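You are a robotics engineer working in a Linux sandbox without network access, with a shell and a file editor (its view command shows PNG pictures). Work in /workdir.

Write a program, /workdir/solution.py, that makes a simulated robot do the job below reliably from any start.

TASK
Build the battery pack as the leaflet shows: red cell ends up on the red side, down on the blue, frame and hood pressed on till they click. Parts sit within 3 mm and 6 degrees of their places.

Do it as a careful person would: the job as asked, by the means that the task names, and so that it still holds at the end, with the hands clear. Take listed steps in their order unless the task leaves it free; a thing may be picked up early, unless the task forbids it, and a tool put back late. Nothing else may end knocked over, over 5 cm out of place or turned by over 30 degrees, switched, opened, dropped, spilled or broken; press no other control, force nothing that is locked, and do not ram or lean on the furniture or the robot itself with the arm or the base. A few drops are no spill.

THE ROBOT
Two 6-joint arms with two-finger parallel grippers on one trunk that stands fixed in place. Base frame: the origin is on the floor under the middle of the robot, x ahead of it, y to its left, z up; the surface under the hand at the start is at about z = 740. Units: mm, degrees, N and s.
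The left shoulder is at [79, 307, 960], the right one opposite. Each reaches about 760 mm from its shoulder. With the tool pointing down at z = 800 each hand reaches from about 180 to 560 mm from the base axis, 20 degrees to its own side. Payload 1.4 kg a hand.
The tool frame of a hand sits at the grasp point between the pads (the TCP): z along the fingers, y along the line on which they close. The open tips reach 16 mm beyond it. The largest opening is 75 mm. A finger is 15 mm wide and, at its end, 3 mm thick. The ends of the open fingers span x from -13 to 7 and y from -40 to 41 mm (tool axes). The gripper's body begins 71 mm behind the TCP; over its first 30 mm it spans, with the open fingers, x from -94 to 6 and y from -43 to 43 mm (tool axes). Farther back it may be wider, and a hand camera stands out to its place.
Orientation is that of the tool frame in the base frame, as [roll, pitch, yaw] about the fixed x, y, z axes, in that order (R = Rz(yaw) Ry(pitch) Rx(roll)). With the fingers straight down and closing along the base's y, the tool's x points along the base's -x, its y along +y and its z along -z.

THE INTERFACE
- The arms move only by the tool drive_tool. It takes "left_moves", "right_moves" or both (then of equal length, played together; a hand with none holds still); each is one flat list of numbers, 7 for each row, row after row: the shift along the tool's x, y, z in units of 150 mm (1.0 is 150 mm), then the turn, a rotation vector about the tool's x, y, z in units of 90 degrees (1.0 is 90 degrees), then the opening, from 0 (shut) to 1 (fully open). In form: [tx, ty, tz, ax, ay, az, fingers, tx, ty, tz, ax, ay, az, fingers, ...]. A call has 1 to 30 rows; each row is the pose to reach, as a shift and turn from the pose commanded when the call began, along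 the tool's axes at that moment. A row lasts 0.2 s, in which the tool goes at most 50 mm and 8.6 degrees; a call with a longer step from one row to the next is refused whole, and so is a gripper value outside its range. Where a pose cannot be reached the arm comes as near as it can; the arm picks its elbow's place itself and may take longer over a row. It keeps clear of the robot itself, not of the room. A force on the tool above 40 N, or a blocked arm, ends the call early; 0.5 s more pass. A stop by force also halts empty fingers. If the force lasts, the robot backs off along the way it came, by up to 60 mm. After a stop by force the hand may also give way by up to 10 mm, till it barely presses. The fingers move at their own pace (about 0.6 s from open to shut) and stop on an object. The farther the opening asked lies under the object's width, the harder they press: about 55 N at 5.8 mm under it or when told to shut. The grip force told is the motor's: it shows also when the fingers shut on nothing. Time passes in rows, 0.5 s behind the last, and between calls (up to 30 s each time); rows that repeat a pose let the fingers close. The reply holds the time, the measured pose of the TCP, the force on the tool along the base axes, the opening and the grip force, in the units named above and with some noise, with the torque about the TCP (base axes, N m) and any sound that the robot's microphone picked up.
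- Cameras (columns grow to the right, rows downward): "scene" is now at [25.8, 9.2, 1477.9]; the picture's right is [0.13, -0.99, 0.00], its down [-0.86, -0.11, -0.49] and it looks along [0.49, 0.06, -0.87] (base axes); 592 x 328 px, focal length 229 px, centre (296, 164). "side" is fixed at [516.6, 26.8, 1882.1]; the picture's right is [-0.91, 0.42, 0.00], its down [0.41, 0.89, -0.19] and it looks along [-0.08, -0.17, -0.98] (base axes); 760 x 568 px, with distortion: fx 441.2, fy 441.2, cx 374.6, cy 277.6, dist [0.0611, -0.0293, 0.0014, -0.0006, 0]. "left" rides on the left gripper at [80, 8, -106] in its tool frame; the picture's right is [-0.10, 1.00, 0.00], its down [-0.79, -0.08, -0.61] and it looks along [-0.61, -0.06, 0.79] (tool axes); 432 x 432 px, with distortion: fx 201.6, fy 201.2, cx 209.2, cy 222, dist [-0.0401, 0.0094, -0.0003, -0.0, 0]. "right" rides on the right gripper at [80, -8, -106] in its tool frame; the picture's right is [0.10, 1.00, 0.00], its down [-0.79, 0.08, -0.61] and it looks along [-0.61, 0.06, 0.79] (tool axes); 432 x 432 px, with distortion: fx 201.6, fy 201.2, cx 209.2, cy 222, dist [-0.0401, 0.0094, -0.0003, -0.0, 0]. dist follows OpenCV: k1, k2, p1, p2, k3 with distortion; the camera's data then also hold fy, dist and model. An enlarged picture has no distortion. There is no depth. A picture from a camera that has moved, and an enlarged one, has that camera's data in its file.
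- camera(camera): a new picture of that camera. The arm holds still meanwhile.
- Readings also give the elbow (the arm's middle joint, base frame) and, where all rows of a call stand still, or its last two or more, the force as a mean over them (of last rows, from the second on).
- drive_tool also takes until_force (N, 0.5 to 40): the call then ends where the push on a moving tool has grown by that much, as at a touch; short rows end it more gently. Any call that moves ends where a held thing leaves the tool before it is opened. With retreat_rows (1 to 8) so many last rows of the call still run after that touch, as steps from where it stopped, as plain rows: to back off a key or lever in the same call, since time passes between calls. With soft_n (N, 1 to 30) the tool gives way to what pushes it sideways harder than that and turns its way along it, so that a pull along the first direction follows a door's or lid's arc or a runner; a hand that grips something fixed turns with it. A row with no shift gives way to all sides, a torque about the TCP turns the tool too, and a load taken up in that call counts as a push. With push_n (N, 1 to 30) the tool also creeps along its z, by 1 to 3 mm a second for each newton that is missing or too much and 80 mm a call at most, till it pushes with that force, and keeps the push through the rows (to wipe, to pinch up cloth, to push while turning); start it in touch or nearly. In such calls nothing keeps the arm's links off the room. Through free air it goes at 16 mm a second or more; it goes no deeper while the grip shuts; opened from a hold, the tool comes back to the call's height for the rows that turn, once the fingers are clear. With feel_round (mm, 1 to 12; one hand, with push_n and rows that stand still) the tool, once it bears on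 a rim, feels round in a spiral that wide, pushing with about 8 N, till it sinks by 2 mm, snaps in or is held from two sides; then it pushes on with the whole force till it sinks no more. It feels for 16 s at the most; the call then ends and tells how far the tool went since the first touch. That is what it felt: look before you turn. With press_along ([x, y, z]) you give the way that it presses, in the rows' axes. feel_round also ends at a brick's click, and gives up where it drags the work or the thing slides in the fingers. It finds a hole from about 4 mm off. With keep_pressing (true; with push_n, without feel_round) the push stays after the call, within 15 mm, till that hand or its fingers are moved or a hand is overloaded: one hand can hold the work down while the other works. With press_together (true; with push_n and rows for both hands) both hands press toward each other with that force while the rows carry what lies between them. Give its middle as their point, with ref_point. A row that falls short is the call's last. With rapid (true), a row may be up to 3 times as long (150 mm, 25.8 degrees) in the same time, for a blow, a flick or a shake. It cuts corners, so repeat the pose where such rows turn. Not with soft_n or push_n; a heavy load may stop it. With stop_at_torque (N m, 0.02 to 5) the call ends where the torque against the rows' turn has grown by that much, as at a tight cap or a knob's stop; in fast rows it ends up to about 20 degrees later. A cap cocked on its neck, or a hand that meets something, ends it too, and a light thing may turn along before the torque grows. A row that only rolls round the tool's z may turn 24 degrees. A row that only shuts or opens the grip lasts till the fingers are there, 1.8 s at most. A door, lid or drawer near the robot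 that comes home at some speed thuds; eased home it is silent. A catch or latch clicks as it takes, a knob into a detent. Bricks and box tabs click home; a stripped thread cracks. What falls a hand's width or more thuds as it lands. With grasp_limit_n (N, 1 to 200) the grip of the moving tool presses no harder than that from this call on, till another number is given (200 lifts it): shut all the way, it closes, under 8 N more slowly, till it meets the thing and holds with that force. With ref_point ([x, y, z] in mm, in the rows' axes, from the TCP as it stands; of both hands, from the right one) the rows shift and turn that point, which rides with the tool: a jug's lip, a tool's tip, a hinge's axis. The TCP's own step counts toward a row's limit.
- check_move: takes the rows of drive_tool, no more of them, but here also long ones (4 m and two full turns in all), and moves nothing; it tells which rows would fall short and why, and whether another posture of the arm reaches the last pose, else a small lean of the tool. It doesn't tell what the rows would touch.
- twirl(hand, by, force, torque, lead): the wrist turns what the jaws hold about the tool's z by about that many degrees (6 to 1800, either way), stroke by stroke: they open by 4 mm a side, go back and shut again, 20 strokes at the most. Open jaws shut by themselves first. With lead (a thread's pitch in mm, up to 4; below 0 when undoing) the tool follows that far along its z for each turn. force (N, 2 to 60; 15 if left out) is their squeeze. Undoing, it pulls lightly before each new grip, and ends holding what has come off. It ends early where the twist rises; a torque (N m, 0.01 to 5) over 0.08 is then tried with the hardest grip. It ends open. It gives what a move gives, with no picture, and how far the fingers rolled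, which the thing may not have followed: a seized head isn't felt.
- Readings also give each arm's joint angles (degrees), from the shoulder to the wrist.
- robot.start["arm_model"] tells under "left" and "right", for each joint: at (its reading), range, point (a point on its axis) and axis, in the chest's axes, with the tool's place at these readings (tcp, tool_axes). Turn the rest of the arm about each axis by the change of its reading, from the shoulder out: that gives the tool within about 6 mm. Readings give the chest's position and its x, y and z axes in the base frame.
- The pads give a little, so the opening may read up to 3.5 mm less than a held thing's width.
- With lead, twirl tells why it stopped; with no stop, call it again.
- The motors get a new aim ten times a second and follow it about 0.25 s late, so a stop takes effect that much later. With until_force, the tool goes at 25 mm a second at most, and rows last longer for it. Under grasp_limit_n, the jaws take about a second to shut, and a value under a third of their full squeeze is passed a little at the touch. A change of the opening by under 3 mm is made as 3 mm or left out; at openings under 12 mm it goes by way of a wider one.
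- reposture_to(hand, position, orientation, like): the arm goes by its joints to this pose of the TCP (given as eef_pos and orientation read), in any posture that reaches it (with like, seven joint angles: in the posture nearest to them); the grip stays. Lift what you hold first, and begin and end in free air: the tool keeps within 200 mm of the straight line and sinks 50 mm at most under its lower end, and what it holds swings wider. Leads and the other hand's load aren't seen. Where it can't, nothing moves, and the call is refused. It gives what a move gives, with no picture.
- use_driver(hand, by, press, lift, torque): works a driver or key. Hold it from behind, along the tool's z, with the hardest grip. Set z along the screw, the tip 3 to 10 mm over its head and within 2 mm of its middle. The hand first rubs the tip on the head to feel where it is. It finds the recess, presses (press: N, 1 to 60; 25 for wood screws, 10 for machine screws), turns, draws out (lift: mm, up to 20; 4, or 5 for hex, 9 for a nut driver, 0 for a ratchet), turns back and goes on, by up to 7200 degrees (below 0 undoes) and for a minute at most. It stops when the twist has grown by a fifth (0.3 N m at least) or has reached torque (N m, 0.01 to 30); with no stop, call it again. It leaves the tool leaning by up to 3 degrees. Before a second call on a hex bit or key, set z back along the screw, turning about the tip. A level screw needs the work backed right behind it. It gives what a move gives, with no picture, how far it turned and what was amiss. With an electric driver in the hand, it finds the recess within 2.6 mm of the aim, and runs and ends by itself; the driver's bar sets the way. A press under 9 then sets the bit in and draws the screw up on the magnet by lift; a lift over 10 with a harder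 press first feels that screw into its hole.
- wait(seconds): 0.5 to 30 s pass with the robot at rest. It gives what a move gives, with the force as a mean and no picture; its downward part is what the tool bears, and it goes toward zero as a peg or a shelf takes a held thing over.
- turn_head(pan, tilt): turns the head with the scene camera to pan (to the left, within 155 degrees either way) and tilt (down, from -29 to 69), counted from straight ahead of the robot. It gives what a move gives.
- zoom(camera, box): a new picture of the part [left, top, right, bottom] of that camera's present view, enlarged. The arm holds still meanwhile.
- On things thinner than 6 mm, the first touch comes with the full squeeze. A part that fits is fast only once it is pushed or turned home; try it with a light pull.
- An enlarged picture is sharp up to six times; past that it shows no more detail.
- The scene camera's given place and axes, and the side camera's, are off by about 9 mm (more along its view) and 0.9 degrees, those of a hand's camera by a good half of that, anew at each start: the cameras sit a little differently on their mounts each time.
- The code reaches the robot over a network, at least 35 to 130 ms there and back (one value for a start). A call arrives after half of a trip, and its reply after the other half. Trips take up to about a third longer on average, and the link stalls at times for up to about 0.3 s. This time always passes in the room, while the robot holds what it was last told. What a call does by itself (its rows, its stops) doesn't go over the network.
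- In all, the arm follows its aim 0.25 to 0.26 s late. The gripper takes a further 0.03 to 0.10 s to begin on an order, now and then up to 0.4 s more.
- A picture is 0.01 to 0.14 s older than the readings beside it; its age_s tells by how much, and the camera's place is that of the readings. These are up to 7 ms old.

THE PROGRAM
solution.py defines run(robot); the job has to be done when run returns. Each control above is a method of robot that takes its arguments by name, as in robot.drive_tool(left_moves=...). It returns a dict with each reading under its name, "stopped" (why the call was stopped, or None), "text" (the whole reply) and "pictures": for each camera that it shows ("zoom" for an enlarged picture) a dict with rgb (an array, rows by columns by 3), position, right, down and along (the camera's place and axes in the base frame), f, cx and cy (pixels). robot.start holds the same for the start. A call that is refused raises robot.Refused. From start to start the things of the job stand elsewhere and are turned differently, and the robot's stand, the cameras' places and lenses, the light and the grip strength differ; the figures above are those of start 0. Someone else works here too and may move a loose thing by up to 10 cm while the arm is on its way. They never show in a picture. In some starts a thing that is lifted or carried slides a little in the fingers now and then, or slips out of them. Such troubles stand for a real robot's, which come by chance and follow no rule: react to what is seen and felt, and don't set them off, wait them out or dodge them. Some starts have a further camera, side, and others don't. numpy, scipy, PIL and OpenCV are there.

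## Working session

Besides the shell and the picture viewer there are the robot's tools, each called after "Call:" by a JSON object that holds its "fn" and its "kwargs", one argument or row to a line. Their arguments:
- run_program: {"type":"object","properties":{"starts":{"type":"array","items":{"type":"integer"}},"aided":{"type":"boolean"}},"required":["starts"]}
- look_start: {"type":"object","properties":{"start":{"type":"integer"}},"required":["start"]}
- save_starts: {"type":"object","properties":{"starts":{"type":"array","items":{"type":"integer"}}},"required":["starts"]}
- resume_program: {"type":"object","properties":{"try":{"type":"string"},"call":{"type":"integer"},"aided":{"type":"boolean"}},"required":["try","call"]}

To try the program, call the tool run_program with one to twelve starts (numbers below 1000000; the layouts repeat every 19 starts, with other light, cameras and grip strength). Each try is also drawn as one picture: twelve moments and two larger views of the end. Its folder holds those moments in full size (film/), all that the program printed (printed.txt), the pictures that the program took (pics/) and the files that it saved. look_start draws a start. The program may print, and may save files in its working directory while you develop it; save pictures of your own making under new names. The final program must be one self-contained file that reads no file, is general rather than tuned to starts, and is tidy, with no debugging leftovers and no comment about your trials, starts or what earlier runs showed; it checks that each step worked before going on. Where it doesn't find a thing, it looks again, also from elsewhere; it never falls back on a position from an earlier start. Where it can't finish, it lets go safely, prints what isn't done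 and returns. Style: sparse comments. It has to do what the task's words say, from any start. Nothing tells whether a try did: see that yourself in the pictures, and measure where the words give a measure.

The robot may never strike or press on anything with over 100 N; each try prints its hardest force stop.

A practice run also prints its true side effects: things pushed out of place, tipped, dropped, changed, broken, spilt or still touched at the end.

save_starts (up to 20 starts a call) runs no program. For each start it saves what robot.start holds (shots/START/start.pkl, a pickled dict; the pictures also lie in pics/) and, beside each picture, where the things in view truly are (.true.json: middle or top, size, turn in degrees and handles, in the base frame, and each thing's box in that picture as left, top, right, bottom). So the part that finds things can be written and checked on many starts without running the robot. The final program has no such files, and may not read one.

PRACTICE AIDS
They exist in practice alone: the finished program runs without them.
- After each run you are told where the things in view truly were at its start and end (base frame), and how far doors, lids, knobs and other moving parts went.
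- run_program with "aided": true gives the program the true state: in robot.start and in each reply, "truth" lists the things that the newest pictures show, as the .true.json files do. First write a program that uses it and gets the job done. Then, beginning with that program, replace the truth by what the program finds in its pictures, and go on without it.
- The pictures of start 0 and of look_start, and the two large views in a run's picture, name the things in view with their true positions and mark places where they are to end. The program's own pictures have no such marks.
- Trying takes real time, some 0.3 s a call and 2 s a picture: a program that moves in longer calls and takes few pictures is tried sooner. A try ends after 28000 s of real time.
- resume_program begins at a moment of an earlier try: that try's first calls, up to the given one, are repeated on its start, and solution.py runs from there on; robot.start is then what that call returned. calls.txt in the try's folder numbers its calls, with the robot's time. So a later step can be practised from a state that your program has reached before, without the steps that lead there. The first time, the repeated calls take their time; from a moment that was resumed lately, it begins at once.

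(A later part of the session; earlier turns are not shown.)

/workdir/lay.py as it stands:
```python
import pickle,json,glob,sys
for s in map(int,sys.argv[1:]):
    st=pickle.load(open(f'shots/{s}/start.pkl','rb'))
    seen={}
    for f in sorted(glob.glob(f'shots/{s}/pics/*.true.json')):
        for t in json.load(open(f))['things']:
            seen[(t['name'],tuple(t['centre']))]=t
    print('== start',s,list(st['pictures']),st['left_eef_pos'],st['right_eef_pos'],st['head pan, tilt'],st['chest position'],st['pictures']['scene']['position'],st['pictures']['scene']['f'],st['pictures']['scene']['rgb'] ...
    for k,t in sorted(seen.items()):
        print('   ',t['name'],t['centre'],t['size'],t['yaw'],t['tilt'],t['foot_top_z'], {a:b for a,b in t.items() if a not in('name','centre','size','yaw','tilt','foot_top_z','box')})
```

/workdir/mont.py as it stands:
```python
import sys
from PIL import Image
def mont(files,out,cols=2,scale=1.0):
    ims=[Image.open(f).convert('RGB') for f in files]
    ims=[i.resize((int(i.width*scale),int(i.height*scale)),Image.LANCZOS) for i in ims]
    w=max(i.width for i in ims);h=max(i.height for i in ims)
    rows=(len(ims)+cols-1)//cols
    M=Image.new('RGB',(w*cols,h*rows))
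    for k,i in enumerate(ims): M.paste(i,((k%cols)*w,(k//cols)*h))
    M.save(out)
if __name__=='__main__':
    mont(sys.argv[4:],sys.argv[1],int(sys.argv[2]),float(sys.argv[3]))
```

View /tmp/a.png

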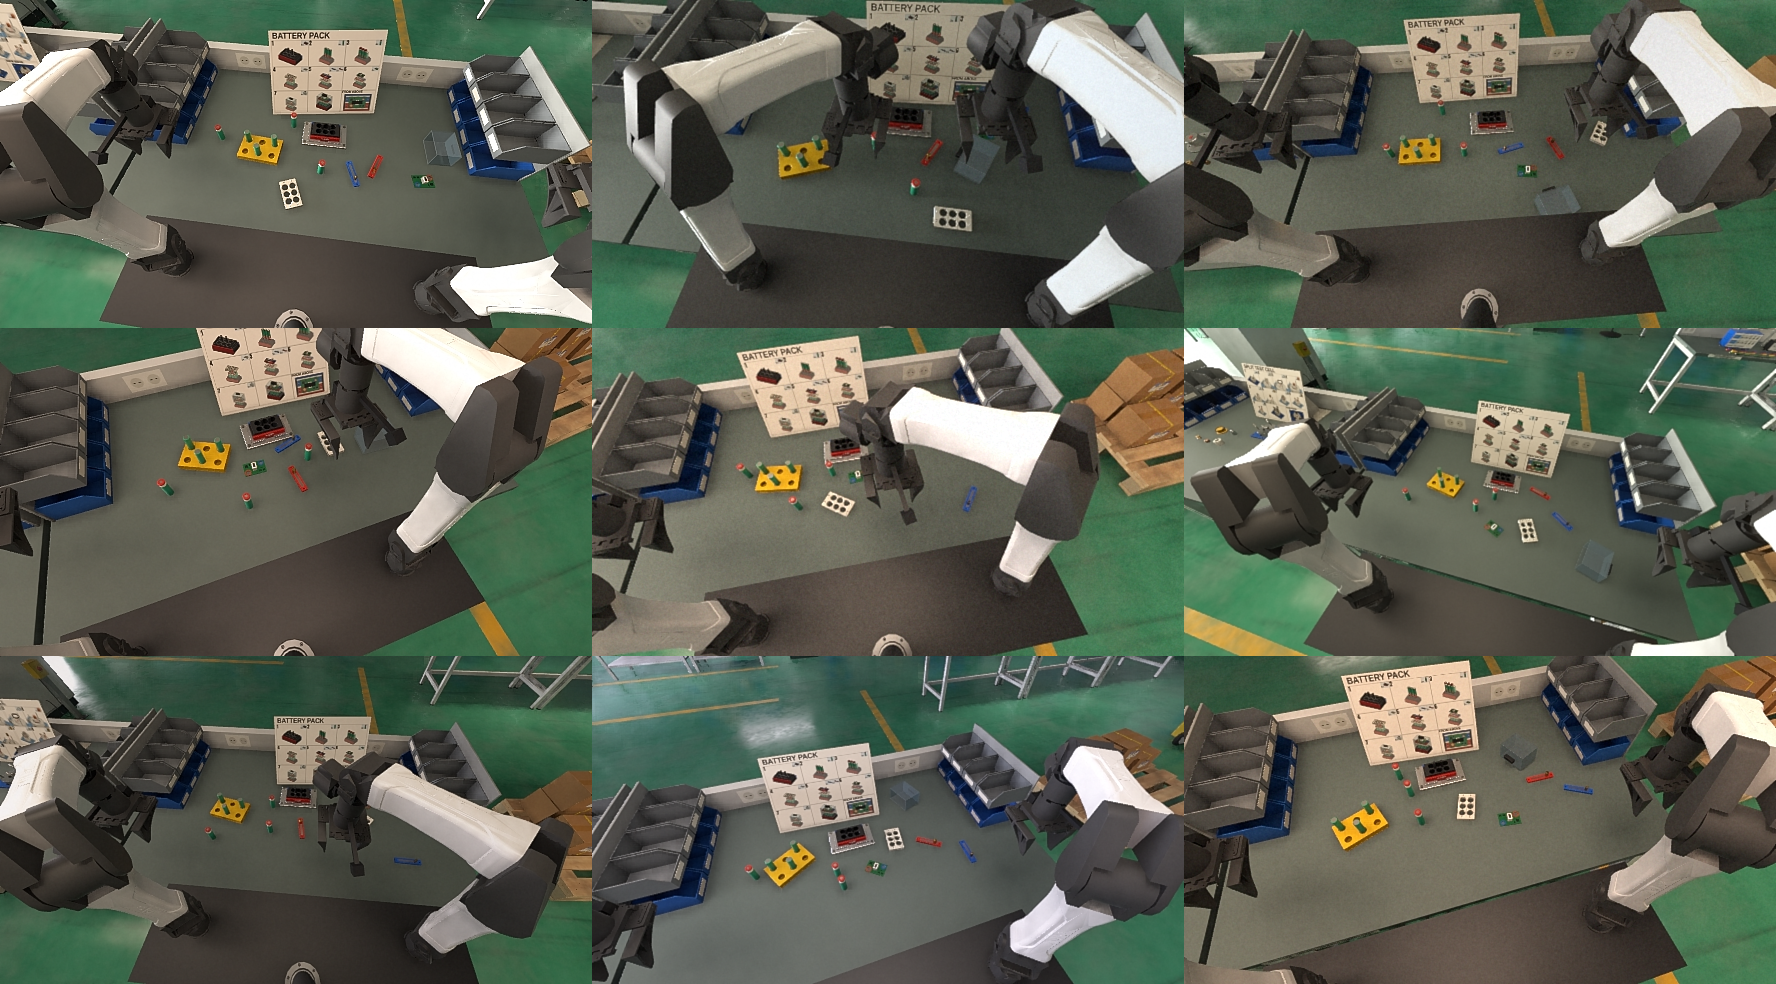

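View /tmp/b.png

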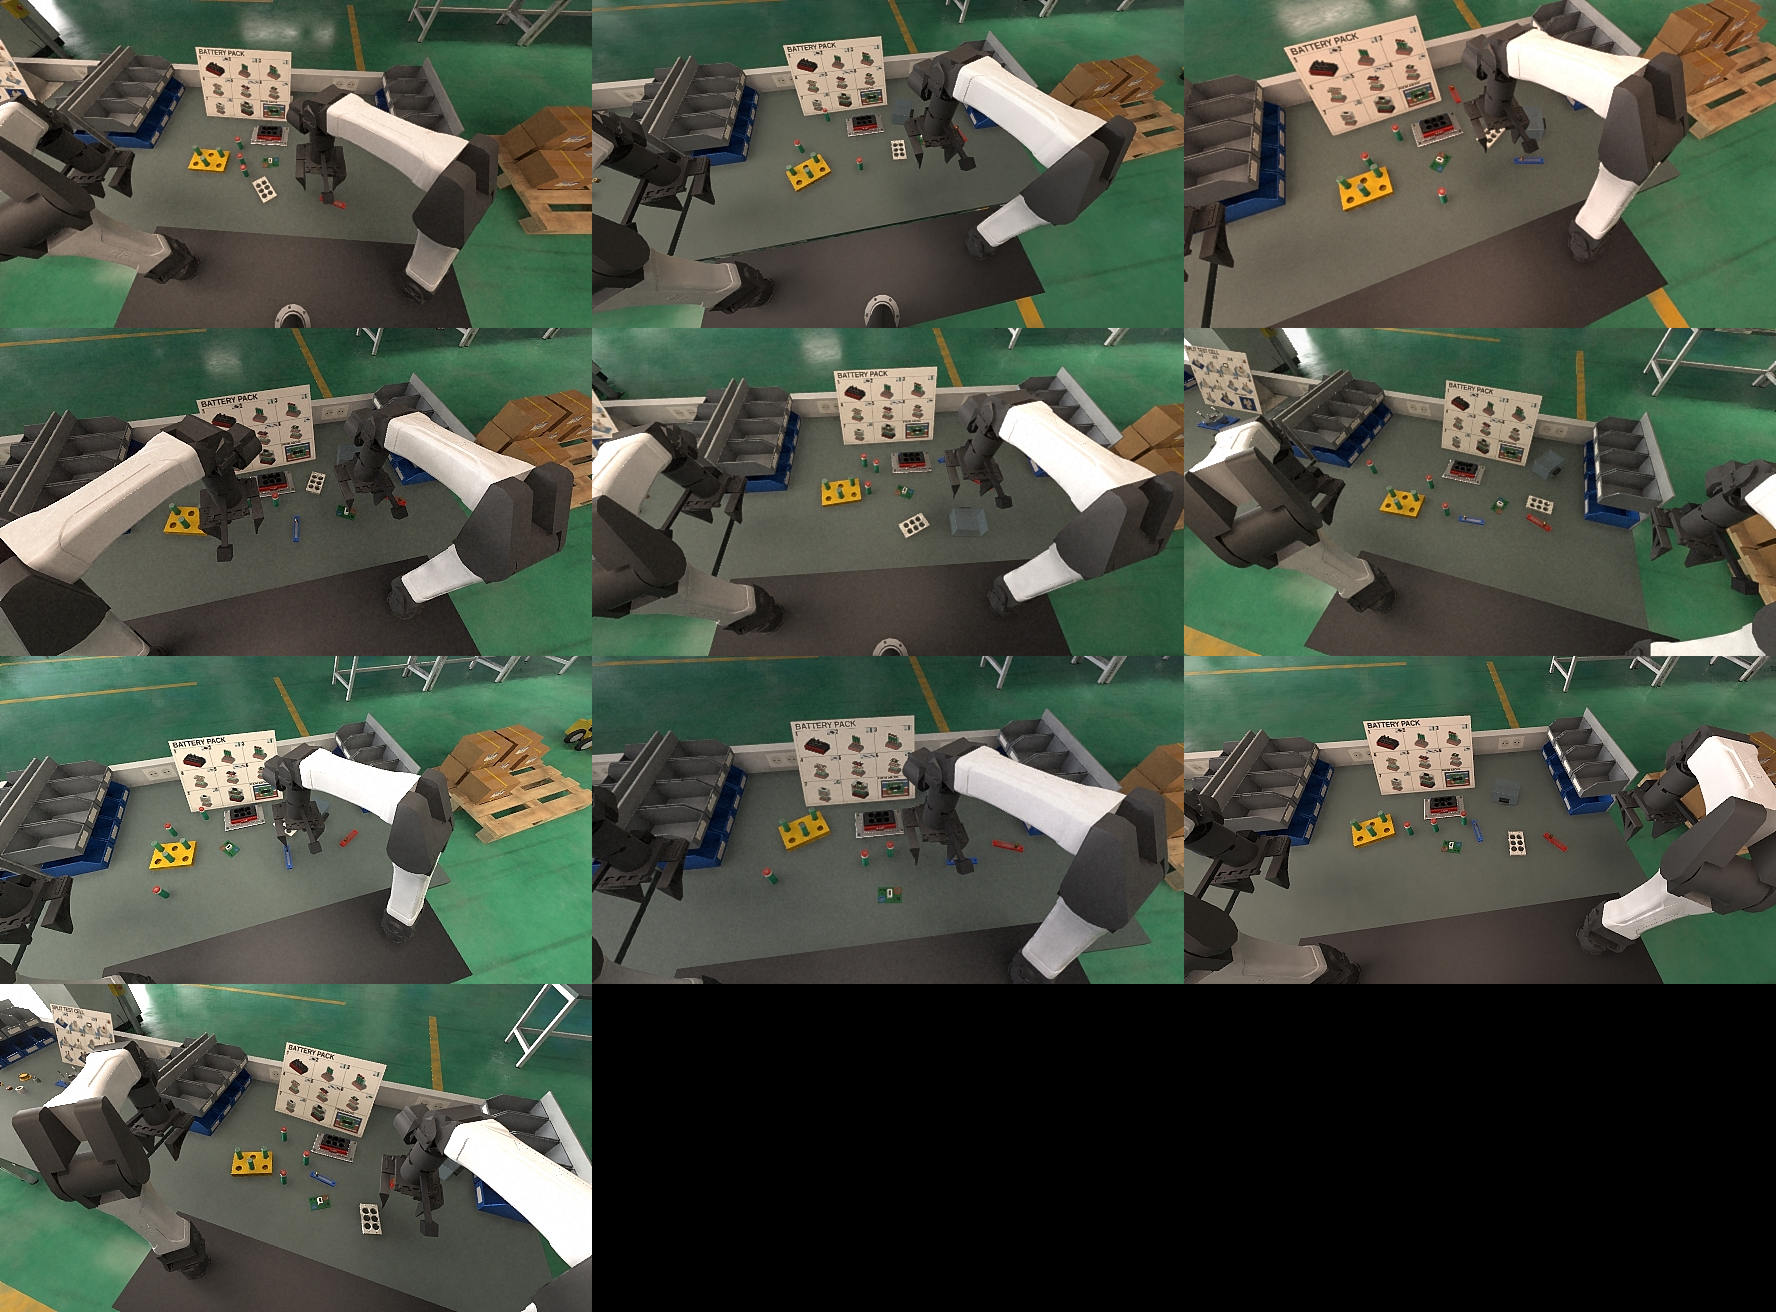

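```bash
cd /workdir
cat > kin.py <<'EOF'
import numpy as np, pickle
from scipy.spatial.transform import Rotation as Rot
st=pickle.load(open('shots/0/start.pkl','rb'))
np.set_printoptions(precision=2,suppress=True,linewidth=160)
for s in (0,5,11):
  st=pickle.load(open(f'shots/{s}/start.pkl','rb'))
  for h in ('left','right'):
    m=st['arm_model'][h]
    P=np.array(m['point']);A=np.array(m['axis']);at=np.radians(m['at'])
    tcp=np.array(m['tcp']);T=np.array(m['tool_axes']).T
    zero=np.radians([0,0,0,0,0,90,0])
    for j in range(7):
        if j==2: continue
        R=Rot.from_rotvec(A[j]/np.linalg.norm(A[j])*(zero[j]-at[j])).as_matrix()
        P[j+1:]=(P[j+1:]-P[j])@R.T+P[j];A[j+1:]=A[j+1:]@R.T;tcp=R@(tcp-P[j])+P[j];T=R@T
    print(s,h,P.tolist().__repr__()[:0],np.round(P,1).tolist(),np.round(A,3).tolist(),tcp,np.round(T,3).tolist())
EOF
python3 kin.py; python3 -c "
import cv2,scipy,numpy;print(cv2.__version__,scipy.__version__,numpy.__version__)"; pip list 2>/dev/null | head -30; free -g
```

```text
0 left  [[60.0, 300.0, -40.9], [80.0, 300.0, -0.0], [80.0, 300.0, -0.0], [79.9, 300.0, 264.0], [19.9, 299.9, 509.0], [-19.6, 300.0, 583.0], [19.9, 299.9, 618.3]] [[0.0, 0.0, -1.0], [0.0, 1.0, 0.0], [0.0, 0.0, 0.0], [0.0, 1.0, 0.0], [0.0, 1.0, -0.0], [-1.0, 0.0, 0.0], [-0.0, -0.0, -1.0]] [ 63.94 300.02 749.31] [[1.0, -0.0, 0.0], [0.0, 1.0, 0.0], [0.0, -0.0, 1.0]]
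0 right  [[60.0, -300.0, -40.9], [80.0, -300.0, 0.0], [80.0, -300.0, 0.0], [80.0, -299.9, 264.0], [20.1, -300.0, 509.0], [-19.5, -300.0, 583.0], [20.1, -300.0, 618.3]] [[0.0, 0.0, 1.0], [-0.0, 1.0, 0.0], [0.0, 0.0, 0.0], [-0.0, 1.0, 0.0], [-0.0, 1.0, 0.0], [1.0, 0.0, 0.0], [-0.0, -0.0, 1.0]] [  63.97 -300.05  749.24] [[1.0, -0.0, -0.0], [0.0, 1.0, -0.0], [0.0, 0.0, 1.0]]
5 left  [[60.0, 300.0, -40.9], [80.0, 299.9, 0.0], [80.0, 299.9, 0.0], [80.0, 299.9, 264.0], [20.0, 300.0, 508.9], [-19.5, 300.0, 583.0], [20.0, 300.0, 618.2]] [[0.0, 0.0, -1.0], [0.0, 1.0, 0.0], [0.0, 0.0, 0.0], [0.0, 1.0, 0.0], [0.0, 1.0, 0.0], [-1.0, 0.0, -0.0], [0.0, 0.0, -1.0]] [ 64.05 299.91 749.27] [[1.0, 0.0, -0.0], [-0.0, 1.0, -0.0], [0.0, 0.0, 1.0]]
5 right  [[60.0, -300.0, -40.9], [80.0, -300.0, -0.0], [80.0, -300.0, -0.0], [80.0, -300.0, 264.0], [19.9, -300.0, 509.0], [-19.6, -300.0, 583.0], [19.9, -300.0, 618.3]] [[0.0, 0.0, 1.0], [-0.0, 1.0, 0.0], [0.0, 0.0, 0.0], [-0.0, 1.0, 0.0], [-0.0, 1.0, -0.0], [1.0, 0.0, 0.0], [-0.0, 0.0, 1.0]] [  63.97 -299.98  749.24] [[1.0, -0.0, -0.0], [0.0, 1.0, 0.0], [0.0, -0.0, 1.0]]
11 left  [[60.0, 300.0, -40.9], [80.0, 300.0, 0.0], [80.0, 300.0, 0.0], [80.0, 299.9, 264.0], [19.9, 299.9, 508.9], [-19.6, 300.0, 582.9], [19.9, 300.0, 618.2]] [[0.0, 0.0, -1.0], [-0.0, 1.0, 0.0], [0.0, 0.0, 0.0], [-0.0, 1.0, -0.0], [-0.0, 1.0, -0.0], [-1.0, -0.0, -0.0], [0.0, 0.0, -1.0]] [ 63.85 299.99 749.24] [[1.0, -0.0, -0.0], [-0.0, 1.0, -0.0], [0.0, 0.0, 1.0]]
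11 right  [[60.0, -300.0, -40.9], [80.0, -300.0, 0.0], [80.0, -300.0, 0.0], [80.0, -299.9, 264.0], [19.9, -299.9, 509.0], [-19.6, -300.0, 583.1], [20.0, -299.9, 618.3]] [[0.0, 0.0, 1.0], [-0.0, 1.0, 0.0], [0.0, 0.0, 0.0], [-0.0, 1.0, -0.0], [-0.0, 1.0, -0.0], [1.0, -0.0, 0.0], [-0.0, 0.0, 1.0]] [  63.91 -299.95  749.28] [[1.0, -0.0, -0.0], [-0.0, 1.0, 0.0], [0.0, -0.0, 1.0]]
4.12.0 1.16.1 2.3.5
               total        used        free      shared  buff/cache   available
Mem:               3           0           3           0           0           3
Swap:              0           0           0
```

```bash
cd /workdir; cat > kin.py <<'EOF'
import numpy as np
from scipy.spatial.transform import Rotation as Rot
D=np.pi/180
def rx(a): c,s=np.cos(a*D),np.sin(a*D); return np.array([[1,0,0],[0,c,-s],[0,s,c]])
def ry(a): c,s=np.cos(a*D),np.sin(a*D); return np.array([[c,0,s],[0,1,0],[-s,0,c]])
def rz(a): c,s=np.cos(a*D),np.sin(a*D); return np.array([[c,-s,0],[s,c,0],[0,0,1]])
def pose(R=None,p=(0,0,0)):
    T=np.eye(4)
    if R is not None: T[:3,:3]=R
    T[:3,3]=p; return T
def inv(T): return pose(T[:3,:3].T,-T[:3,:3].T@T[:3,3])
def tool(az,tilt,roll=0): return rz(az)@ry(180-tilt)@rz(roll)
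SIDE={'left':1,'right':-1}
LO=np.array([-140,-88,2,-88,-88,-118]);HI=np.array([140,118,175,88,88,118])
def fk(h,q,pts=False):
    R=rz(q[0]);p=np.array([60,300*SIDE[h],960.])+R@[20,0,0];P=[p]
    R=R@ry(q[1]);p=p+R@[0,0,264];P.append(p)
    R=R@ry(q[2]);p=p+R@[-60,0,245];P.append(p)
    R=R@ry(q[3]);p=p+R@[0,0,74];P.append(p)
    R=R@rx(q[4])@rz(q[5]);p=p+R@[44,0,166.3]
    return (pose(R,p),P) if pts else pose(R,p)
def ik(h,T):
    R=T[:3,:3];W=T[:3,3]-R@[44,0,166.3]-[60,300*SIDE[h],960]
    a=np.arctan2(W[1],W[0])/D;M=rz(-a)@R
    b=-np.arcsin(np.clip(M[1,2],-1,1))/D;p=np.arctan2(M[0,2],M[2,2])/D%360;c=np.arctan2(M[1,0],M[1,1])/D
    r=np.hypot(W[0],W[1])-20-74*np.sin(p*D);z=W[2]-74*np.cos(p*D)
    d=np.hypot(r,z);L=252.24
    e=np.arccos(np.clip((d*d-264**2-L*L)/(2*264*L),-1,1))
    q2=(np.arctan2(r,z)-np.arctan2(L*np.sin(e),264+L*np.cos(e)))/D;q3=e/D+13.76
    q=np.array([a,q2,q3,p-q2-q3,b,c])
    return q,min(264+L-d,np.min(q-LO)*2,np.min(HI-q)*2)
def readq(r,h):
    j=r[h+'_joint angles'];s=-SIDE[h]
    return np.array([s*j[0],j[1],j[3],j[4],s*(j[5]-90),s*j[6]])
def readT(r,h): return pose(Rot.from_euler('xyz',r[h+'_orientation'],degrees=True).as_matrix(),r[h+'_eef_pos'])
EOF
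python3 - <<'EOF'
from kin import *
import pickle
np.set_printoptions(precision=1,suppress=True,linewidth=160)
st=pickle.load(open('shots/5/start.pkl','rb'))
for h in SIDE: print(readq(st,h),ik(h,readT(st,h)),fk(h,readq(st,h))[:3,3],st[h+'_eef_pos'])
for b in [(580,-90),(580,10),(630,-140),(630,-40),(630,10),(630,60),(680,-40),(680,60),(680,10)]:
  for h in SIDE:
    out=[]
    a0=np.degrees(np.arctan2(b[1]-300*SIDE[h],b[0]-60))
    for az,z in ((a0,820),(a0,870),(0,830),(0,950)):
        t=next((t for t in range(0,90,2) if ik(h,pose(tool(az,t),(b[0]+13,b[1],z)))[1]>10),None)
        out.append(t)
    print(b,h,round(a0),out)
EOF
cat > solution.py <<'EOF'
import sys,os,pickle
print(os.getcwd(),os.listdir('.'),os.path.exists('/workdir/kin.py'),os.cpu_count())
EOF
cat kin.py >> solution.py; cat >> solution.py <<'EOF'
np.set_printoptions(precision=2,suppress=True,linewidth=160)
class Arm:
    def __init__(s,robot,h):
        s.robot=robot;s.h=h;s.cmd=readT(robot.start,h);s.g=1;s.r=robot.start
    def go(s,T,g=None,hold=0,step=30,**kw):
        if g is not None:s.g=g
        d=inv(s.cmd)@T;v=Rot.from_matrix(d[:3,:3]).as_rotvec()/D
        n=int(max(1,np.ceil(np.linalg.norm(d[:3,3])/step),np.ceil(np.linalg.norm(v)/7)))
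        rows=[[*(d[:3,3]*k/n/150),*(v*k/n/90),s.g] for k in list(range(1,n+1))+[n]*hold]
        s.r=s.robot.drive_tool(**{s.h+'_moves':[float(x) for r in rows for x in r]},**kw);s.cmd=T
        return s.r
    def show(s,tag=''):
        qc=ik(s.h,s.cmd)[0];T=readT(s.r,s.h);q=ik(s.h,T)[0]
        print(tag,s.r['time_s'],'dq',q-qc,'dp',T[:3,3]-s.cmd[:3,3],'F',s.r[s.h+'_ft_force'],s.r['stopped'])
def run(robot):
    A=Arm(robot,'right');B=Arm(robot,'left')
    r=A.go(pose(tool(20,30),(400,-200,950)));print(r['text'],list(r),list(r['pictures']));A.show()
    A.r=robot.wait(seconds=1);A.show('wait')
    A.r=robot.wait(seconds=3);A.show('wait')
    q0=ik('right',A.cmd)[0];print(q0)
    for j in range(6):
        for d in (.3,.6,.9,1.2,2,3,2.7,2.4,2.1,1.8,1.4,1,0):
            q=q0.copy();q[j]+=d;A.go(fk('right',q));A.show(f'j{j} {d}')
EOF
```

```text
[ 40.8   3.8 101.8  74.1  -0.7  40.8] (array([ 40.8,   3.8, 101.8,  74.2,  -0.7,  40.8]), np.float64(27.688400370150873)) [234.9 491.6 975.2] [234.7, 491.2, 974.9]
[-25.5   5.4 100.3  74.1   0.5 -25.3] (array([-25.4,   5.5, 100.3,  74.1,   0.6, -25.2]), np.float64(27.753771125323027)) [ 284.1 -429.4  974. ] [284.3, -429.3, 974.0]
(580, -90) left -37 [46, 48, 56, 64]
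(580, -90) right 22 [24, 28, 26, 36]
(580, 10) left -29 [32, 36, 36, 46]
(580, 10) right 31 [34, 38, 40, 48]
(630, -140) left -38 [68, 68, None, None]
(630, -140) right 16 [32, 34, 34, 42]
(630, -40) left -31 [50, 52, 56, 64]
(630, -40) right 25 [40, 42, 44, 52]
(630, 10) left -27 [44, 46, 48, 56]
(630, 10) right 29 [46, 48, 50, 58]
(630, 60) left -23 [38, 40, 40, 50]
(630, 60) right 32 [52, 54, 62, 68]
(680, -40) left -29 [64, 64, 74, 78]
(680, -40) right 23 [52, 54, 56, 64]
(680, 60) left -21 [50, 52, 54, 60]
(680, 60) right 30 [68, 68, 82, 84]
(680, 10) left -25 [56, 58, 62, 68]
(680, 10) right 27 [58, 60, 66, 72]
```

Call:
{"fn": "run_program", "kwargs": {
  "starts": [0]
}}

```text
start 0: the program ran to its end; ended at 70 s after 81 calls; force stops 0; side effects: none; picture: runs/003_start0/film.png
truly, at the start (base frame, mm): green pack cell middle [613.0, 86.0, 775.0], turned -39.0 degrees; green pack cell middle [519.0, 355.0, 775.0], turned -179.0 degrees; green pack cell middle [417.0, -35.0, 775.0], turned 68.0 degrees; green pack cell middle [500.0, 143.0, 779.0], turned -95.0 degrees; green pack cell middle [454.0, 197.0, 779.0], turned -95.0 degrees; green pack cell middle [508.0, 242.0, 779.0], turned -95.0 degrees; red bus bar middle [463.0, -233.0, 754.0], turned -24.0 degrees; blue bus bar middle [423.0, -150.0, 754.0], turned -162.0 degrees; green circuit board middle [425.0, -397.0, 749.0], turned 97.0 degrees; white spacer frame middle [318.0, 59.0, 749.0], turned -158.0 degrees; clear pack hood middle [553.0, -473.0, 773.0], turned 1.0 degrees; thing middle [521.0, 565.0, 778.0], turned -90.0 degrees; yellow cell holder middle [479.0, 195.0, 751.0], turned -95.0 degrees; thing middle [627.0, 565.0, 778.0], turned -90.0 degrees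; thing middle [519.0, -645.0, 779.0], turned -90.0 degrees
truly, at the end (base frame, mm): green pack cell middle [613.0, 86.0, 775.0], turned -39.0 degrees; green pack cell middle [519.0, 355.0, 775.0], turned -179.0 degrees; green pack cell middle [417.0, -35.0, 775.0], turned 68.0 degrees; green pack cell middle [500.0, 143.0, 779.0], turned -95.0 degrees; green pack cell middle [454.0, 197.0, 779.0], turned -95.0 degrees; green pack cell middle [508.0, 242.0, 779.0], turned -95.0 degrees; red bus bar middle [463.0, -233.0, 754.0], turned -24.0 degrees; blue bus bar middle [423.0, -150.0, 754.0], turned -162.0 degrees; green circuit board middle [425.0, -397.0, 749.0], turned 97.0 degrees; white spacer frame middle [318.0, 59.0, 749.0], turned -158.0 degrees; clear pack hood middle [553.0, -473.0, 773.0], turned 1.0 degrees; pack base middle [580.0, -40.0, 781.0], turned -90.0 degrees; thing middle [521.0, 565.0, 778.0], turned -90.0 degrees; yellow cell holder middle [479.0, 195.0, 751.0], turned -95.0 degrees; thing middle [627.0, 565.0, 778.0], turned -90.0 degrees; battery pack leaflet middle [785.0, -15.0, 873.0], turned -82.0 degrees
 [-3.55 -0.26 -2.49] F [-0.5, 0.4, -0.5] None
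j4 0.6 50.6 dq [-0.02  0.2   0.1   0.66 -0.    0.21] dp [-3.09 -0.83 -2.68] F [0.9, 0.9, 1.0] None
j4 0.9 51.4 dq [-0.03  0.24  0.07  0.56 -0.36  0.12] dp [-2.83  0.21 -2.58] F [0.0, 0.2, 0.6] None
j4 1.2 52.2 dq [-0.01  0.11  0.22  0.22 -0.27 -0.03] dp [-2.07  0.15 -2.18] F [-0.2, -1.1, -0.5] None
j4 2 53.1 dq [ 0.04  0.21  0.04  0.36 -0.54  0.01] dp [-2.09  1.28 -1.99] F [-0.3, -0.1, 0.4] None
j4 3 53.9 dq [ 0.02  0.29 -0.04  0.39 -0.44 -0.01] dp [-1.75  0.98 -2.05] F [-1.2, 0.0, -0.6] None
j4 2.7 54.8 dq [-0.03  0.21  0.05  0.28 -0.12  0.04] dp [-1.43 -0.16 -1.93] F [-0.2, 0.0, -0.1] None
j4 2.4 55.6 dq [ 0.12  0.2   0.08  0.26  0.15 -0.  ] dp [-1.5  -0.1  -2.01] F [-0.1, -0.5, -0.3] None
j4 2.1 56.3 dq [ 0.01  0.23  0.05  0.28  0.15 -0.01] dp [-1.27 -0.74 -2.  ] F [0.4, 0.5, 0.0] None
j4 1.8 57.1 dq [-0.04  0.2   0.04  0.33  0.27  0.03] dp [-1.24 -1.38 -1.89] F [0.2, 0.0, -0.2] None
j4 1.4 57.9 dq [0.04 0.21 0.03 0.34 0.46 0.01] dp [-1.23 -1.5  -1.88] F [1.2, 0.3, -0.4] None
j4 1 58.8 dq [0.15 0.12 0.09 0.32 0.16 0.02] dp [-1.81 -0.01 -1.68] F [-1.1, -0.3, -0.8] None
j4 0 59.5 dq [ 0.07  0.14  0.16  0.18  0.32 -0.04] dp [-1.3 -0.9 -2. ] F [0.5, 1.1, 0.2] None
j5 0.3 60.3 dq [ 0.08  0.15  0.15  0.19  0.22 -0.34] dp [-1.32 -0.82 -2.  ] F [0.6, 0.1, -0.3] None
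j5 0.6 61.1 dq [ 0.04  0.13  0.17  0.19  0.25 -0.23] dp [-1.34 -1.03 -2.  ] F [0.6, 0.4, 0.3] None
j5 0.9 62.0 dq [ 0.04  0.14  0.16  0.18  0.3  -0.1 ] dp [-1.27 -1.05 -2.01] F [-0.6, 0.6, -1.2] None
j5 1.2 62.7 dq [ 0.04  0.14  0.16  0.18  0.3  -0.4 ] dp [-1.19 -1.27 -2.01] F [-0.8, 0.2, -1.1] None
j5 2 63.5 dq [-0.01  0.21  0.02  0.25  0.16 -0.2 ] dp [-0.9  -0.95 -1.72] F [0.3, 0.3, 0.0] None
j5 3 64.3 dq [-0.02  0.19  0.05  0.22  0.19 -0.25] dp [-0.86 -1.18 -1.73] F [0.4, 0.2, 0.2] None
j5 2.7 65.1 dq [0.03 0.21 0.04 0.22 0.22 0.09] dp [-0.93 -0.66 -1.73] F [-0.2, 0.1, 0.3] None
j5 2.4 65.9 dq [ 0.12  0.22  0.02  0.23  0.27 -0.05] dp [-1.   -0.34 -1.72] F [-0.5, -0.4, -0.4] None
j5 2.1 66.6 dq [0.06 0.21 0.03 0.23 0.29 0.29] dp [-0.97 -0.52 -1.72] F [0.2, 0.0, -0.4] None
j5 1.8 67.4 dq [0.04 0.21 0.02 0.24 0.18 0.22] dp [-1.05 -0.41 -1.71] F [-0.5, -0.2, 0.6] None
j5 1.4 68.2 dq [ 0.1   0.22 -0.01  0.27  0.22  0.5 ] dp [-1.14  0.09 -1.61] F [1.0, 0.3, -0.5] None
j5 1 69.0 dq [ 0.12  0.21 -0.    0.27  0.23  0.57] dp [-1.24  0.18 -1.61] F [0.9, 0.2, 1.1] None
j5 0 69.8 dq [-0.08  0.15  0.06  0.2  -0.16  0.01] dp [-1.1 -0.3 -1.5] F [0.5, 0.2, -0.5] None
```

```bash
cd /workdir; cat runs/003_start0/printed.txt | cut -c1-200 | awk 'NR<27 || NR%1==0' | head -75; ls runs/003_start0/pics | wc -l
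```

```text
/workdir/runs/003_start0 ['.link', 'solution.py', 'printed.txt', 'pics'] True 2
time_s: 3.2
left_eef_pos: [298.1, 408.4, 973.7]
left_orientation: [179.4, 0.1, -179.8]
left_ft_force: [-0.4, 0.1, -0.1]
left_ft_torque: [0.02, 0.0, 0.0]
left_width: 74.9
left_finger_force: 0.1
left_joint angles: [-20.8, 6.3, 0.0, 99.4, 74.0, 90.5, -20.6]
left_elbow: [106.0, 317.1, 1221.9]
right_eef_pos: [398.2, -201.3, 950.9]
right_orientation: [179.8, 29.7, -160.0]
right_ft_force: [-1.1, 0.4, -0.5]
right_ft_torque: [0.03, 0.04, 0.03]
right_width: 74.9
right_finger_force: 0.0
right_joint angles: [15.6, 0.7, 0.0, 112.8, 37.0, 87.6, -3.8]
right_elbow: [82.1, -294.0, 1223.9]
right joints allow a turn about the tool's z of: [120.0, -120.0]
chest position: [-0.1, 0.2, 959.9]
chest axes: [[1.0, 0.0, 0.0], [0.0, 1.0, 0.0], [0.0, 0.0, 1.0]]
head pan, tilt: [7.3, 60.5] ['stopped', 'text', 'time_s', 'left_eef_pos', 'left_orientation', 'left_ft_force', 'left_ft_torque', 'left_width', 'left_finger_force', 'left_joint angles', 'left_elbow', '
 3.2 dq [-0.24 -0.23 -0.08  0.63 -0.3  -0.22] dp [-1.8 -1.3  0.9] F [-1.1, 0.4, -0.5] None
wait 4.8 dq [-0.23 -0.13 -0.12  0.67 -0.39 -0.21] dp [-1.9 -1.   0.5] F [-0.5, -0.2, 0.0] None
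wait 8.3 dq [-0.21 -0.12 -0.13  0.67 -0.38 -0.2 ] dp [-1.9 -0.9  0.5] F [-0.5, -0.1, -0.1] None
[ 15.86   0.9  112.87  36.3   -2.07  -3.58]
j0 0.3 9.1 dq [-0.35 -0.16 -0.11  0.19 -0.38 -0.13] dp [ 0.13 -1.18  1.3 ] F [0.9, -0.5, 1.0] None
j0 0.6 9.9 dq [-0.17 -0.19 -0.07  0.18 -0.19 -0.14] dp [-0.13 -0.66  1.3 ] F [1.3, -0.4, 1.0] None
j0 0.9 10.7 dq [-0.24 -0.12 -0.1   0.13 -0.23 -0.03] dp [ 0.21 -0.83  1.1 ] F [0.3, -0.3, -0.1] None
j0 1.2 11.4 dq [-0.28 -0.2  -0.07  0.18 -0.24 -0.06] dp [-0.03 -1.1   1.3 ] F [0.3, -0.1, -0.3] None
j0 2 12.2 dq [-0.37 -0.13 -0.11  0.16 -0.29 -0.14] dp [ 0.4  -1.51  1.2 ] F [-0.5, -0.5, 1.1] None
j0 3 13.0 dq [-0.32 -0.19 -0.03  0.14 -0.32 -0.02] dp [-0.   -1.16  1.1 ] F [0.5, 0.1, 0.0] None
j0 2.7 13.8 dq [-0.16 -0.2  -0.02  0.14 -0.34 -0.05] dp [-0.41 -0.21  1.1 ] F [0.8, 1.2, 0.8] None
j0 2.4 14.6 dq [ 0.1  -0.11 -0.12  0.21  0.2   0.17] dp [-0.31  0.05  1.  ] F [-0.1, -0.2, 0.4] None
j0 2.1 15.4 dq [ 0.26 -0.13 -0.11  0.24  0.18 -0.03] dp [-0.71  0.91  1.1 ] F [0.0, 0.5, 0.9] None
j0 1.8 16.2 dq [ 0.37 -0.12 -0.13  0.23  0.23  0.06] dp [-0.79  1.47  1.1 ] F [-0.5, 0.4, 0.4] None
j0 1.4 16.9 dq [ 0.37 -0.15 -0.07  0.21  0.23  0.06] dp [-0.96  1.42  1.  ] F [0.1, -1.0, -0.2] None
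j0 1 17.7 dq [ 0.36 -0.18  0.02  0.05  0.27  0.14] dp [-0.7   1.38  0.9 ] F [0.4, -0.9, 0.8] None
j0 0 18.5 dq [ 0.23 -0.14 -0.05  0.08  0.21  0.03] dp [-0.3  0.8  1. ] F [0.0, 1.0, 0.0] None
j1 0.3 19.3 dq [ 0.27 -0.36 -0.05  0.09  0.29  0.15] dp [-0.35  0.92  2.25] F [-0.2, 0.0, -0.2] None
j1 0.6 20.1 dq [ 0.26 -0.61 -0.07  0.07  0.28  0.14] dp [-0.08  0.93  3.9 ] F [-0.4, 1.1, -0.8] None
j1 0.9 20.8 dq [ 0.18 -0.15 -0.08  0.12  0.19  0.04] dp [-0.21  0.55  1.15] F [0.3, 0.1, -0.1] None
j1 1.2 21.6 dq [ 0.16 -0.34 -0.13  0.16  0.23  0.1 ] dp [-0.03  0.38  2.5 ] F [0.2, 0.2, -0.7] None
j1 2 22.4 dq [ 0.14 -0.32 -0.12  0.13  0.17  0.07] dp [0.03 0.45 2.36] F [0.3, 0.8, 0.6] None
j1 3 23.2 dq [ 0.15 -0.3  -0.03  0.02  0.29  0.13] dp [0.14 0.27 1.88] F [-2.1, -1.1, -0.3] None
j1 2.7 24.0 dq [ 0.22  0.01 -0.04  0.02  0.27  0.1 ] dp [-0.09  0.63  0.14] F [-0.8, 0.3, 0.0] None
j1 2.4 24.8 dq [ 0.26  0.29 -0.07  0.07  0.25  0.05] dp [-0.32  0.89 -1.41] F [-1.2, -0.6, -0.8] None
j1 2.1 25.5 dq [ 0.23  0.61 -0.14  0.12  0.28  0.11] dp [-0.23  0.66 -2.96] F [0.5, -1.1, 0.6] None
j1 1.8 26.3 dq [ 0.15  0.39  0.07 -0.25  0.04  0.15] dp [ 0.26  1.03 -2.31] F [2.1, 0.7, -0.2] None
j1 1.4 27.1 dq [ 0.11  0.63  0.18 -0.21  0.03  0.12] dp [-0.47  0.59 -4.44] F [0.9, -0.6, -0.8] None
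j1 1 27.9 dq [ 0.1   0.68  0.11 -0.09  0.1   0.11] dp [-0.48  0.26 -4.47] F [0.4, -0.5, -0.8] None
j1 0 28.7 dq [ 0.19  0.72  0.12 -0.15  0.14  0.14] dp [-0.4  0.8 -4.7] F [0.6, 0.9, -0.7] None
j2 0.3 29.5 dq [ 0.14  0.51 -0.22 -0.09  0.1   0.1 ] dp [ 1.08  0.99 -1.58] F [0.4, -0.2, 0.6] None
j2 0.6 30.2 dq [ 0.04  0.34 -0.27 -0.07  0.    0.1 ] dp [ 1.38  0.69 -0.36] F [1.0, 0.0, -0.2] None
j2 0.9 31.0 dq [ 0.06  0.29 -0.13  0.05  0.05  0.1 ] dp [ 0.28  0.39 -0.95] F [-0.4, -0.4, -0.7] None
j2 1.2 31.8 dq [ 0.03  0.24 -0.21 -0.03  0.04  0.07] dp [ 0.99  0.39 -0.15] F [0.1, -0.4, 0.1] None
j2 2 32.6 dq [ 0.01  0.25 -0.21 -0.13 -0.03  0.03] dp [ 1.39  0.57 -0.04] F [-1.0, 0.2, -0.7] None
j2 3 33.4 dq [ 0.    0.28 -0.37 -0.1  -0.03  0.08] dp [2.03 0.74 0.61] F [0.6, 0.7, 0.0] None
j2 2.7 34.2 dq [ 0.01  0.28 -0.09 -0.08  0.08  0.09] dp [ 0.67  0.13 -0.95] F [0.7, 0.3, 0.8] None
j2 2.4 35.0 dq [ 0.05  0.24  0.28 -0.21  0.04  0.04] dp [-0.69  0.02 -2.61] F [1.2, -0.2, 0.0] None
j2 2.1 35.7 dq [ 0.04  0.27  0.27 -0.04  0.03  0.03] dp [-1.33 -0.2  -2.99] F [-1.0, 0.4, -0.2] None
j2 1.8 36.5 dq [ 0.11  0.24  0.3  -0.03  0.04  0.11] dp [-1.57  0.2  -2.96] F [0.4, 0.4, -1.2] None
j2 1.4 37.3 dq [0.   0.22 0.45 0.04 0.03 0.11] dp [-2.37 -0.64 -3.82] F [-0.7, 0.2, -0.2] None
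j2 1 38.1 dq [ 0.06  0.23  0.49 -0.03  0.08  0.08] dp [-2.35 -0.48 -4.08] F [0.5, -0.1, -0.3] None
j2 0 38.9 dq [ 0.21  0.17  0.72 -0.09  0.    0.07] dp [-3.4  0.4 -5. ] F [0.3, 0.0, -0.8] None
j3 0.3 39.6 dq [ 0.08  0.25  0.59 -0.23 -0.11  0.03] dp [-2.14  0.23 -4.48] F [-0.6, -0.2, 0.2] None
j3 0.6 40.4 dq [ 0.09  0.17  0.7  -0.66 -0.11  0.05] dp [-0.98  0.66 -4.06] F [0.4, -0.8, -0.9] None
j3 0.9 41.2 dq [ 0.03  0.24  0.62 -0.55 -0.06  0.07] dp [-0.91  0.19 -4.15] F [0.1, -0.1, -0.7] None
j3 1.2 42.0 dq [ 0.06  0.22  0.53 -0.54 -0.03  0.09] dp [-0.55  0.42 -3.54] F [0.3, -0.6, -0.4] None
j3 2 42.8 dq [ 0.06  0.2   0.57 -0.66 -0.09  0.07] dp [-0.33  0.61 -3.49] F [-0.3, 0.5, 0.6] None
j3 3 43.5 dq [ 0.04  0.2   0.56 -0.54 -0.09  0.11] dp [-0.71  0.42 -3.53] F [-0.6, 0.3, -0.3] None
j3 2.7 44.3 dq [ 0.08  0.21  0.52 -0.22 -0.01  0.05] dp [-1.78  0.09 -3.8 ] F [-0.2, 0.7, 0.2] None
j3 2.4 45.1 dq [ 0.12  0.18  0.26  0.06 -0.02  0.09] dp [-1.76  0.35 -2.58] F [0.4, 0.1, 0.5] None
j3 2.1 45.9 dq [ 0.08  0.13  0.27  0.01 -0.06  0.08] dp [-1.54  0.32 -2.26] F [0.6, 0.8, -0.3] None
j3 1.8 46.7 dq [ 0.11  0.22  0.15  0.44 -0.04  0.09] dp [-2.71  0.09 -2.65] F [0.3, -0.3, -0.4] None
8
```

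```bash
cd /workdir
cat > dev.py <<'EOF'
import pickle,sys
from kin import *
np.set_printoptions(precision=2,suppress=True,linewidth=160)
LOG=open('log.txt','w')
def log(*a): print(*a,file=LOG,flush=True)
class Arm:
    def __init__(s,robot,h):
        s.robot=robot;s.h=h;s.cmd=readT(robot.start,h);s.g=robot.start[h+'_width']/75;s.g=min(s.g,1);s.r=robot.start
    def go(s,T,g=None,hold=0,step=30,**kw):
        if g is not None:s.g=g
        q,m=ik(s.h,T)
        if m<0: log('UNREACH',q,m)
        d=inv(s.cmd)@T;v=Rot.from_matrix(d[:3,:3]).as_rotvec()/D
        n=int(max(1,np.ceil(np.linalg.norm(d[:3,3])/step),np.ceil(np.linalg.norm(v)/7)))
        rows=[[*(d[:3,3]*k/n/150),*(v*k/n/90),s.g] for k in list(range(1,n+1))+[n]*hold]
        s.r=s.robot.drive_tool(**{s.h+'_moves':[float(x) for r in rows for x in r]},**kw);s.cmd=T
        if s.r['stopped']: log('STOP',s.r['stopped'])
        return s.r
    def jump(s,T):
        s.r=s.robot.reposture_to(hand=s.h,position=[float(x) for x in T[:3,3]],orientation=[float(x) for x in Rot.from_matrix(T[:3,:3]).as_euler('xyz',degrees=True)]);s.cmd=T
    def show(s,tag=''):
        qc=ik(s.h,s.cmd)[0];T=readT(s.r,s.h);q=ik(s.h,T)[0]
        log(tag,s.r['time_s'],'dq',q-qc,'dp',T[:3,3]-s.cmd[:3,3],'F',s.r[s.h+'_ft_force'],s.r['stopped'])
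def save(name,r,rd=None):
    from PIL import Image
    p=list(r['pictures'].values())[0]
    pickle.dump((p,{k:v for k,v in (rd or r).items() if k!='pictures'}),open(name+'.pkl','wb'));Image.fromarray(p['rgb']).save(name+'.png')
def proj(p,X):
    d=np.asarray(X,float)-p['position'];z=d@p['along']
    return np.stack([d@p['right']/z*p['f']+p['cx'],d@p['down']/z*p.get('fy',p['f'])+p['cy']],-1)
def zoom_at(robot,cam,full,X,rad,name,rd=None):
    H,W=full['rgb'].shape[:2]
    c=proj(full,X);r=rad*full['f']/((np.array(X)-full['position'])@full['along'])
    ry_=r;rx_=r*W/H
    x0=np.clip(c[0]-rx_,0,W-2*rx_);y0=np.clip(c[1]-ry_,0,H-2*ry_)
    z=robot.zoom(camera=cam,box=[float(max(0,x0)),float(max(0,y0)),float(min(W,x0+2*rx_)),float(min(H,y0+2*ry_))]);save(name,z,rd);return z
EOF
cat > solution.py <<'EOF'
import sys;sys.path.insert(0,'/workdir')
from dev import *
import time
def run(robot):
    A=Arm(robot,'right');B=Arm(robot,'left')
    A.go(pose(tool(0,45),(480,-100,920)),hold=2)
    B.go(pose(tool(-90,52),(400,180,960)),hold=2)
    t=time.time();r=robot.camera(camera='left');log(time.time()-t,list(r),r['text']);save('g_side',r);f=r['pictures']['left']
    t=time.time();z=zoom_at(robot,'left',f,(400,-100,950),130,'g_side_z');log(time.time()-t,list(z),z['text'])
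    z=zoom_at(robot,'left',f,(455,-100,935),55,'g_side_z2')
    r=robot.camera(camera='right');save('r_open',r)
    A.go(A.cmd,g=0,hold=4)
    r=robot.camera(camera='right');save('r_shut',r)
    save('r_shut_z',robot.zoom(camera='right',box=[150,140,294,284]))
    z=zoom_at(robot,'left',f,(455,-100,935),55,'g_side_z3')
    A.go(pose(tool(90,0),(420,-100,900)),g=.3,hold=3)
    z=zoom_at(robot,'left',f,(420,-100,970),130,'g_front_z')
    z=zoom_at(robot,'left',f,(420,-100,920),55,'g_front_z2')
    r=robot.camera(camera='right');save('r_22',r)
EOF
```

```text
(no output)
```

Call:
{"fn": "run_program", "kwargs": {
  "starts": [0]
}}

```text
start 0: the program ran to its end; ended at 16 s after 14 calls; force stops 0; side effects: none; picture: runs/004_start0/film.png
truly, at the start (base frame, mm): green pack cell middle [613.0, 86.0, 775.0], turned -39.0 degrees; green pack cell middle [519.0, 355.0, 775.0], turned -179.0 degrees; green pack cell middle [417.0, -35.0, 775.0], turned 68.0 degrees; green pack cell middle [500.0, 143.0, 779.0], turned -95.0 degrees; green pack cell middle [454.0, 197.0, 779.0], turned -95.0 degrees; green pack cell middle [508.0, 242.0, 779.0], turned -95.0 degrees; red bus bar middle [463.0, -233.0, 754.0], turned -24.0 degrees; blue bus bar middle [423.0, -150.0, 754.0], turned -162.0 degrees; green circuit board middle [425.0, -397.0, 749.0], turned 97.0 degrees; white spacer frame middle [318.0, 59.0, 749.0], turned -158.0 degrees; clear pack hood middle [553.0, -473.0, 773.0], turned 1.0 degrees; thing middle [521.0, 565.0, 778.0], turned -90.0 degrees; yellow cell holder middle [479.0, 195.0, 751.0], turned -95.0 degrees; thing middle [627.0, 565.0, 778.0], turned -90.0 degrees; thing middle [519.0, -645.0, 779.0], turned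 -90.0 degrees
truly, at the end (base frame, mm): green pack cell middle [613.0, 86.0, 775.0], turned -39.0 degrees; green pack cell middle [519.0, 355.0, 775.0], turned -179.0 degrees; green pack cell middle [417.0, -35.0, 775.0], turned 68.0 degrees; green pack cell middle [500.0, 143.0, 779.0], turned -95.0 degrees; green pack cell middle [454.0, 197.0, 779.0], turned -95.0 degrees; green pack cell middle [508.0, 242.0, 779.0], turned -95.0 degrees; red bus bar middle [463.0, -233.0, 754.0], turned -24.0 degrees; blue bus bar middle [423.0, -150.0, 754.0], turned -162.0 degrees; green circuit board middle [425.0, -397.0, 749.0], turned 97.0 degrees; white spacer frame middle [318.0, 59.0, 749.0], turned -158.0 degrees; clear pack hood middle [553.0, -473.0, 773.0], turned 1.0 degrees; pack base middle [580.0, -40.0, 781.0], turned -90.0 degrees; yellow cell holder middle [479.0, 195.0, 751.0], turned -95.0 degrees; battery pack leaflet middle [785.0, -15.0, 873.0], turned -82.0 degrees
```

```bash
cd /workdir/runs/004_start0; cat log.txt | cut -c1-400 | head; python3 ../../mont.py /tmp/a.png 3 1.3 g_side_z.png g_side_z2.png g_side_z3.png g_front_z.png g_front_z2.png r_shut_z.png r_open.png r_22.png r_shut.png
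```

```text
0.9444479942321777 ['stopped', 'text', 'taken', 'pictures'] taken
0.8363046646118164 ['stopped', 'text', '3.39 times; it has an f, cx and cy of its own', 'pictures'] 3.39 times; it has an f, cx and cy of its own
```

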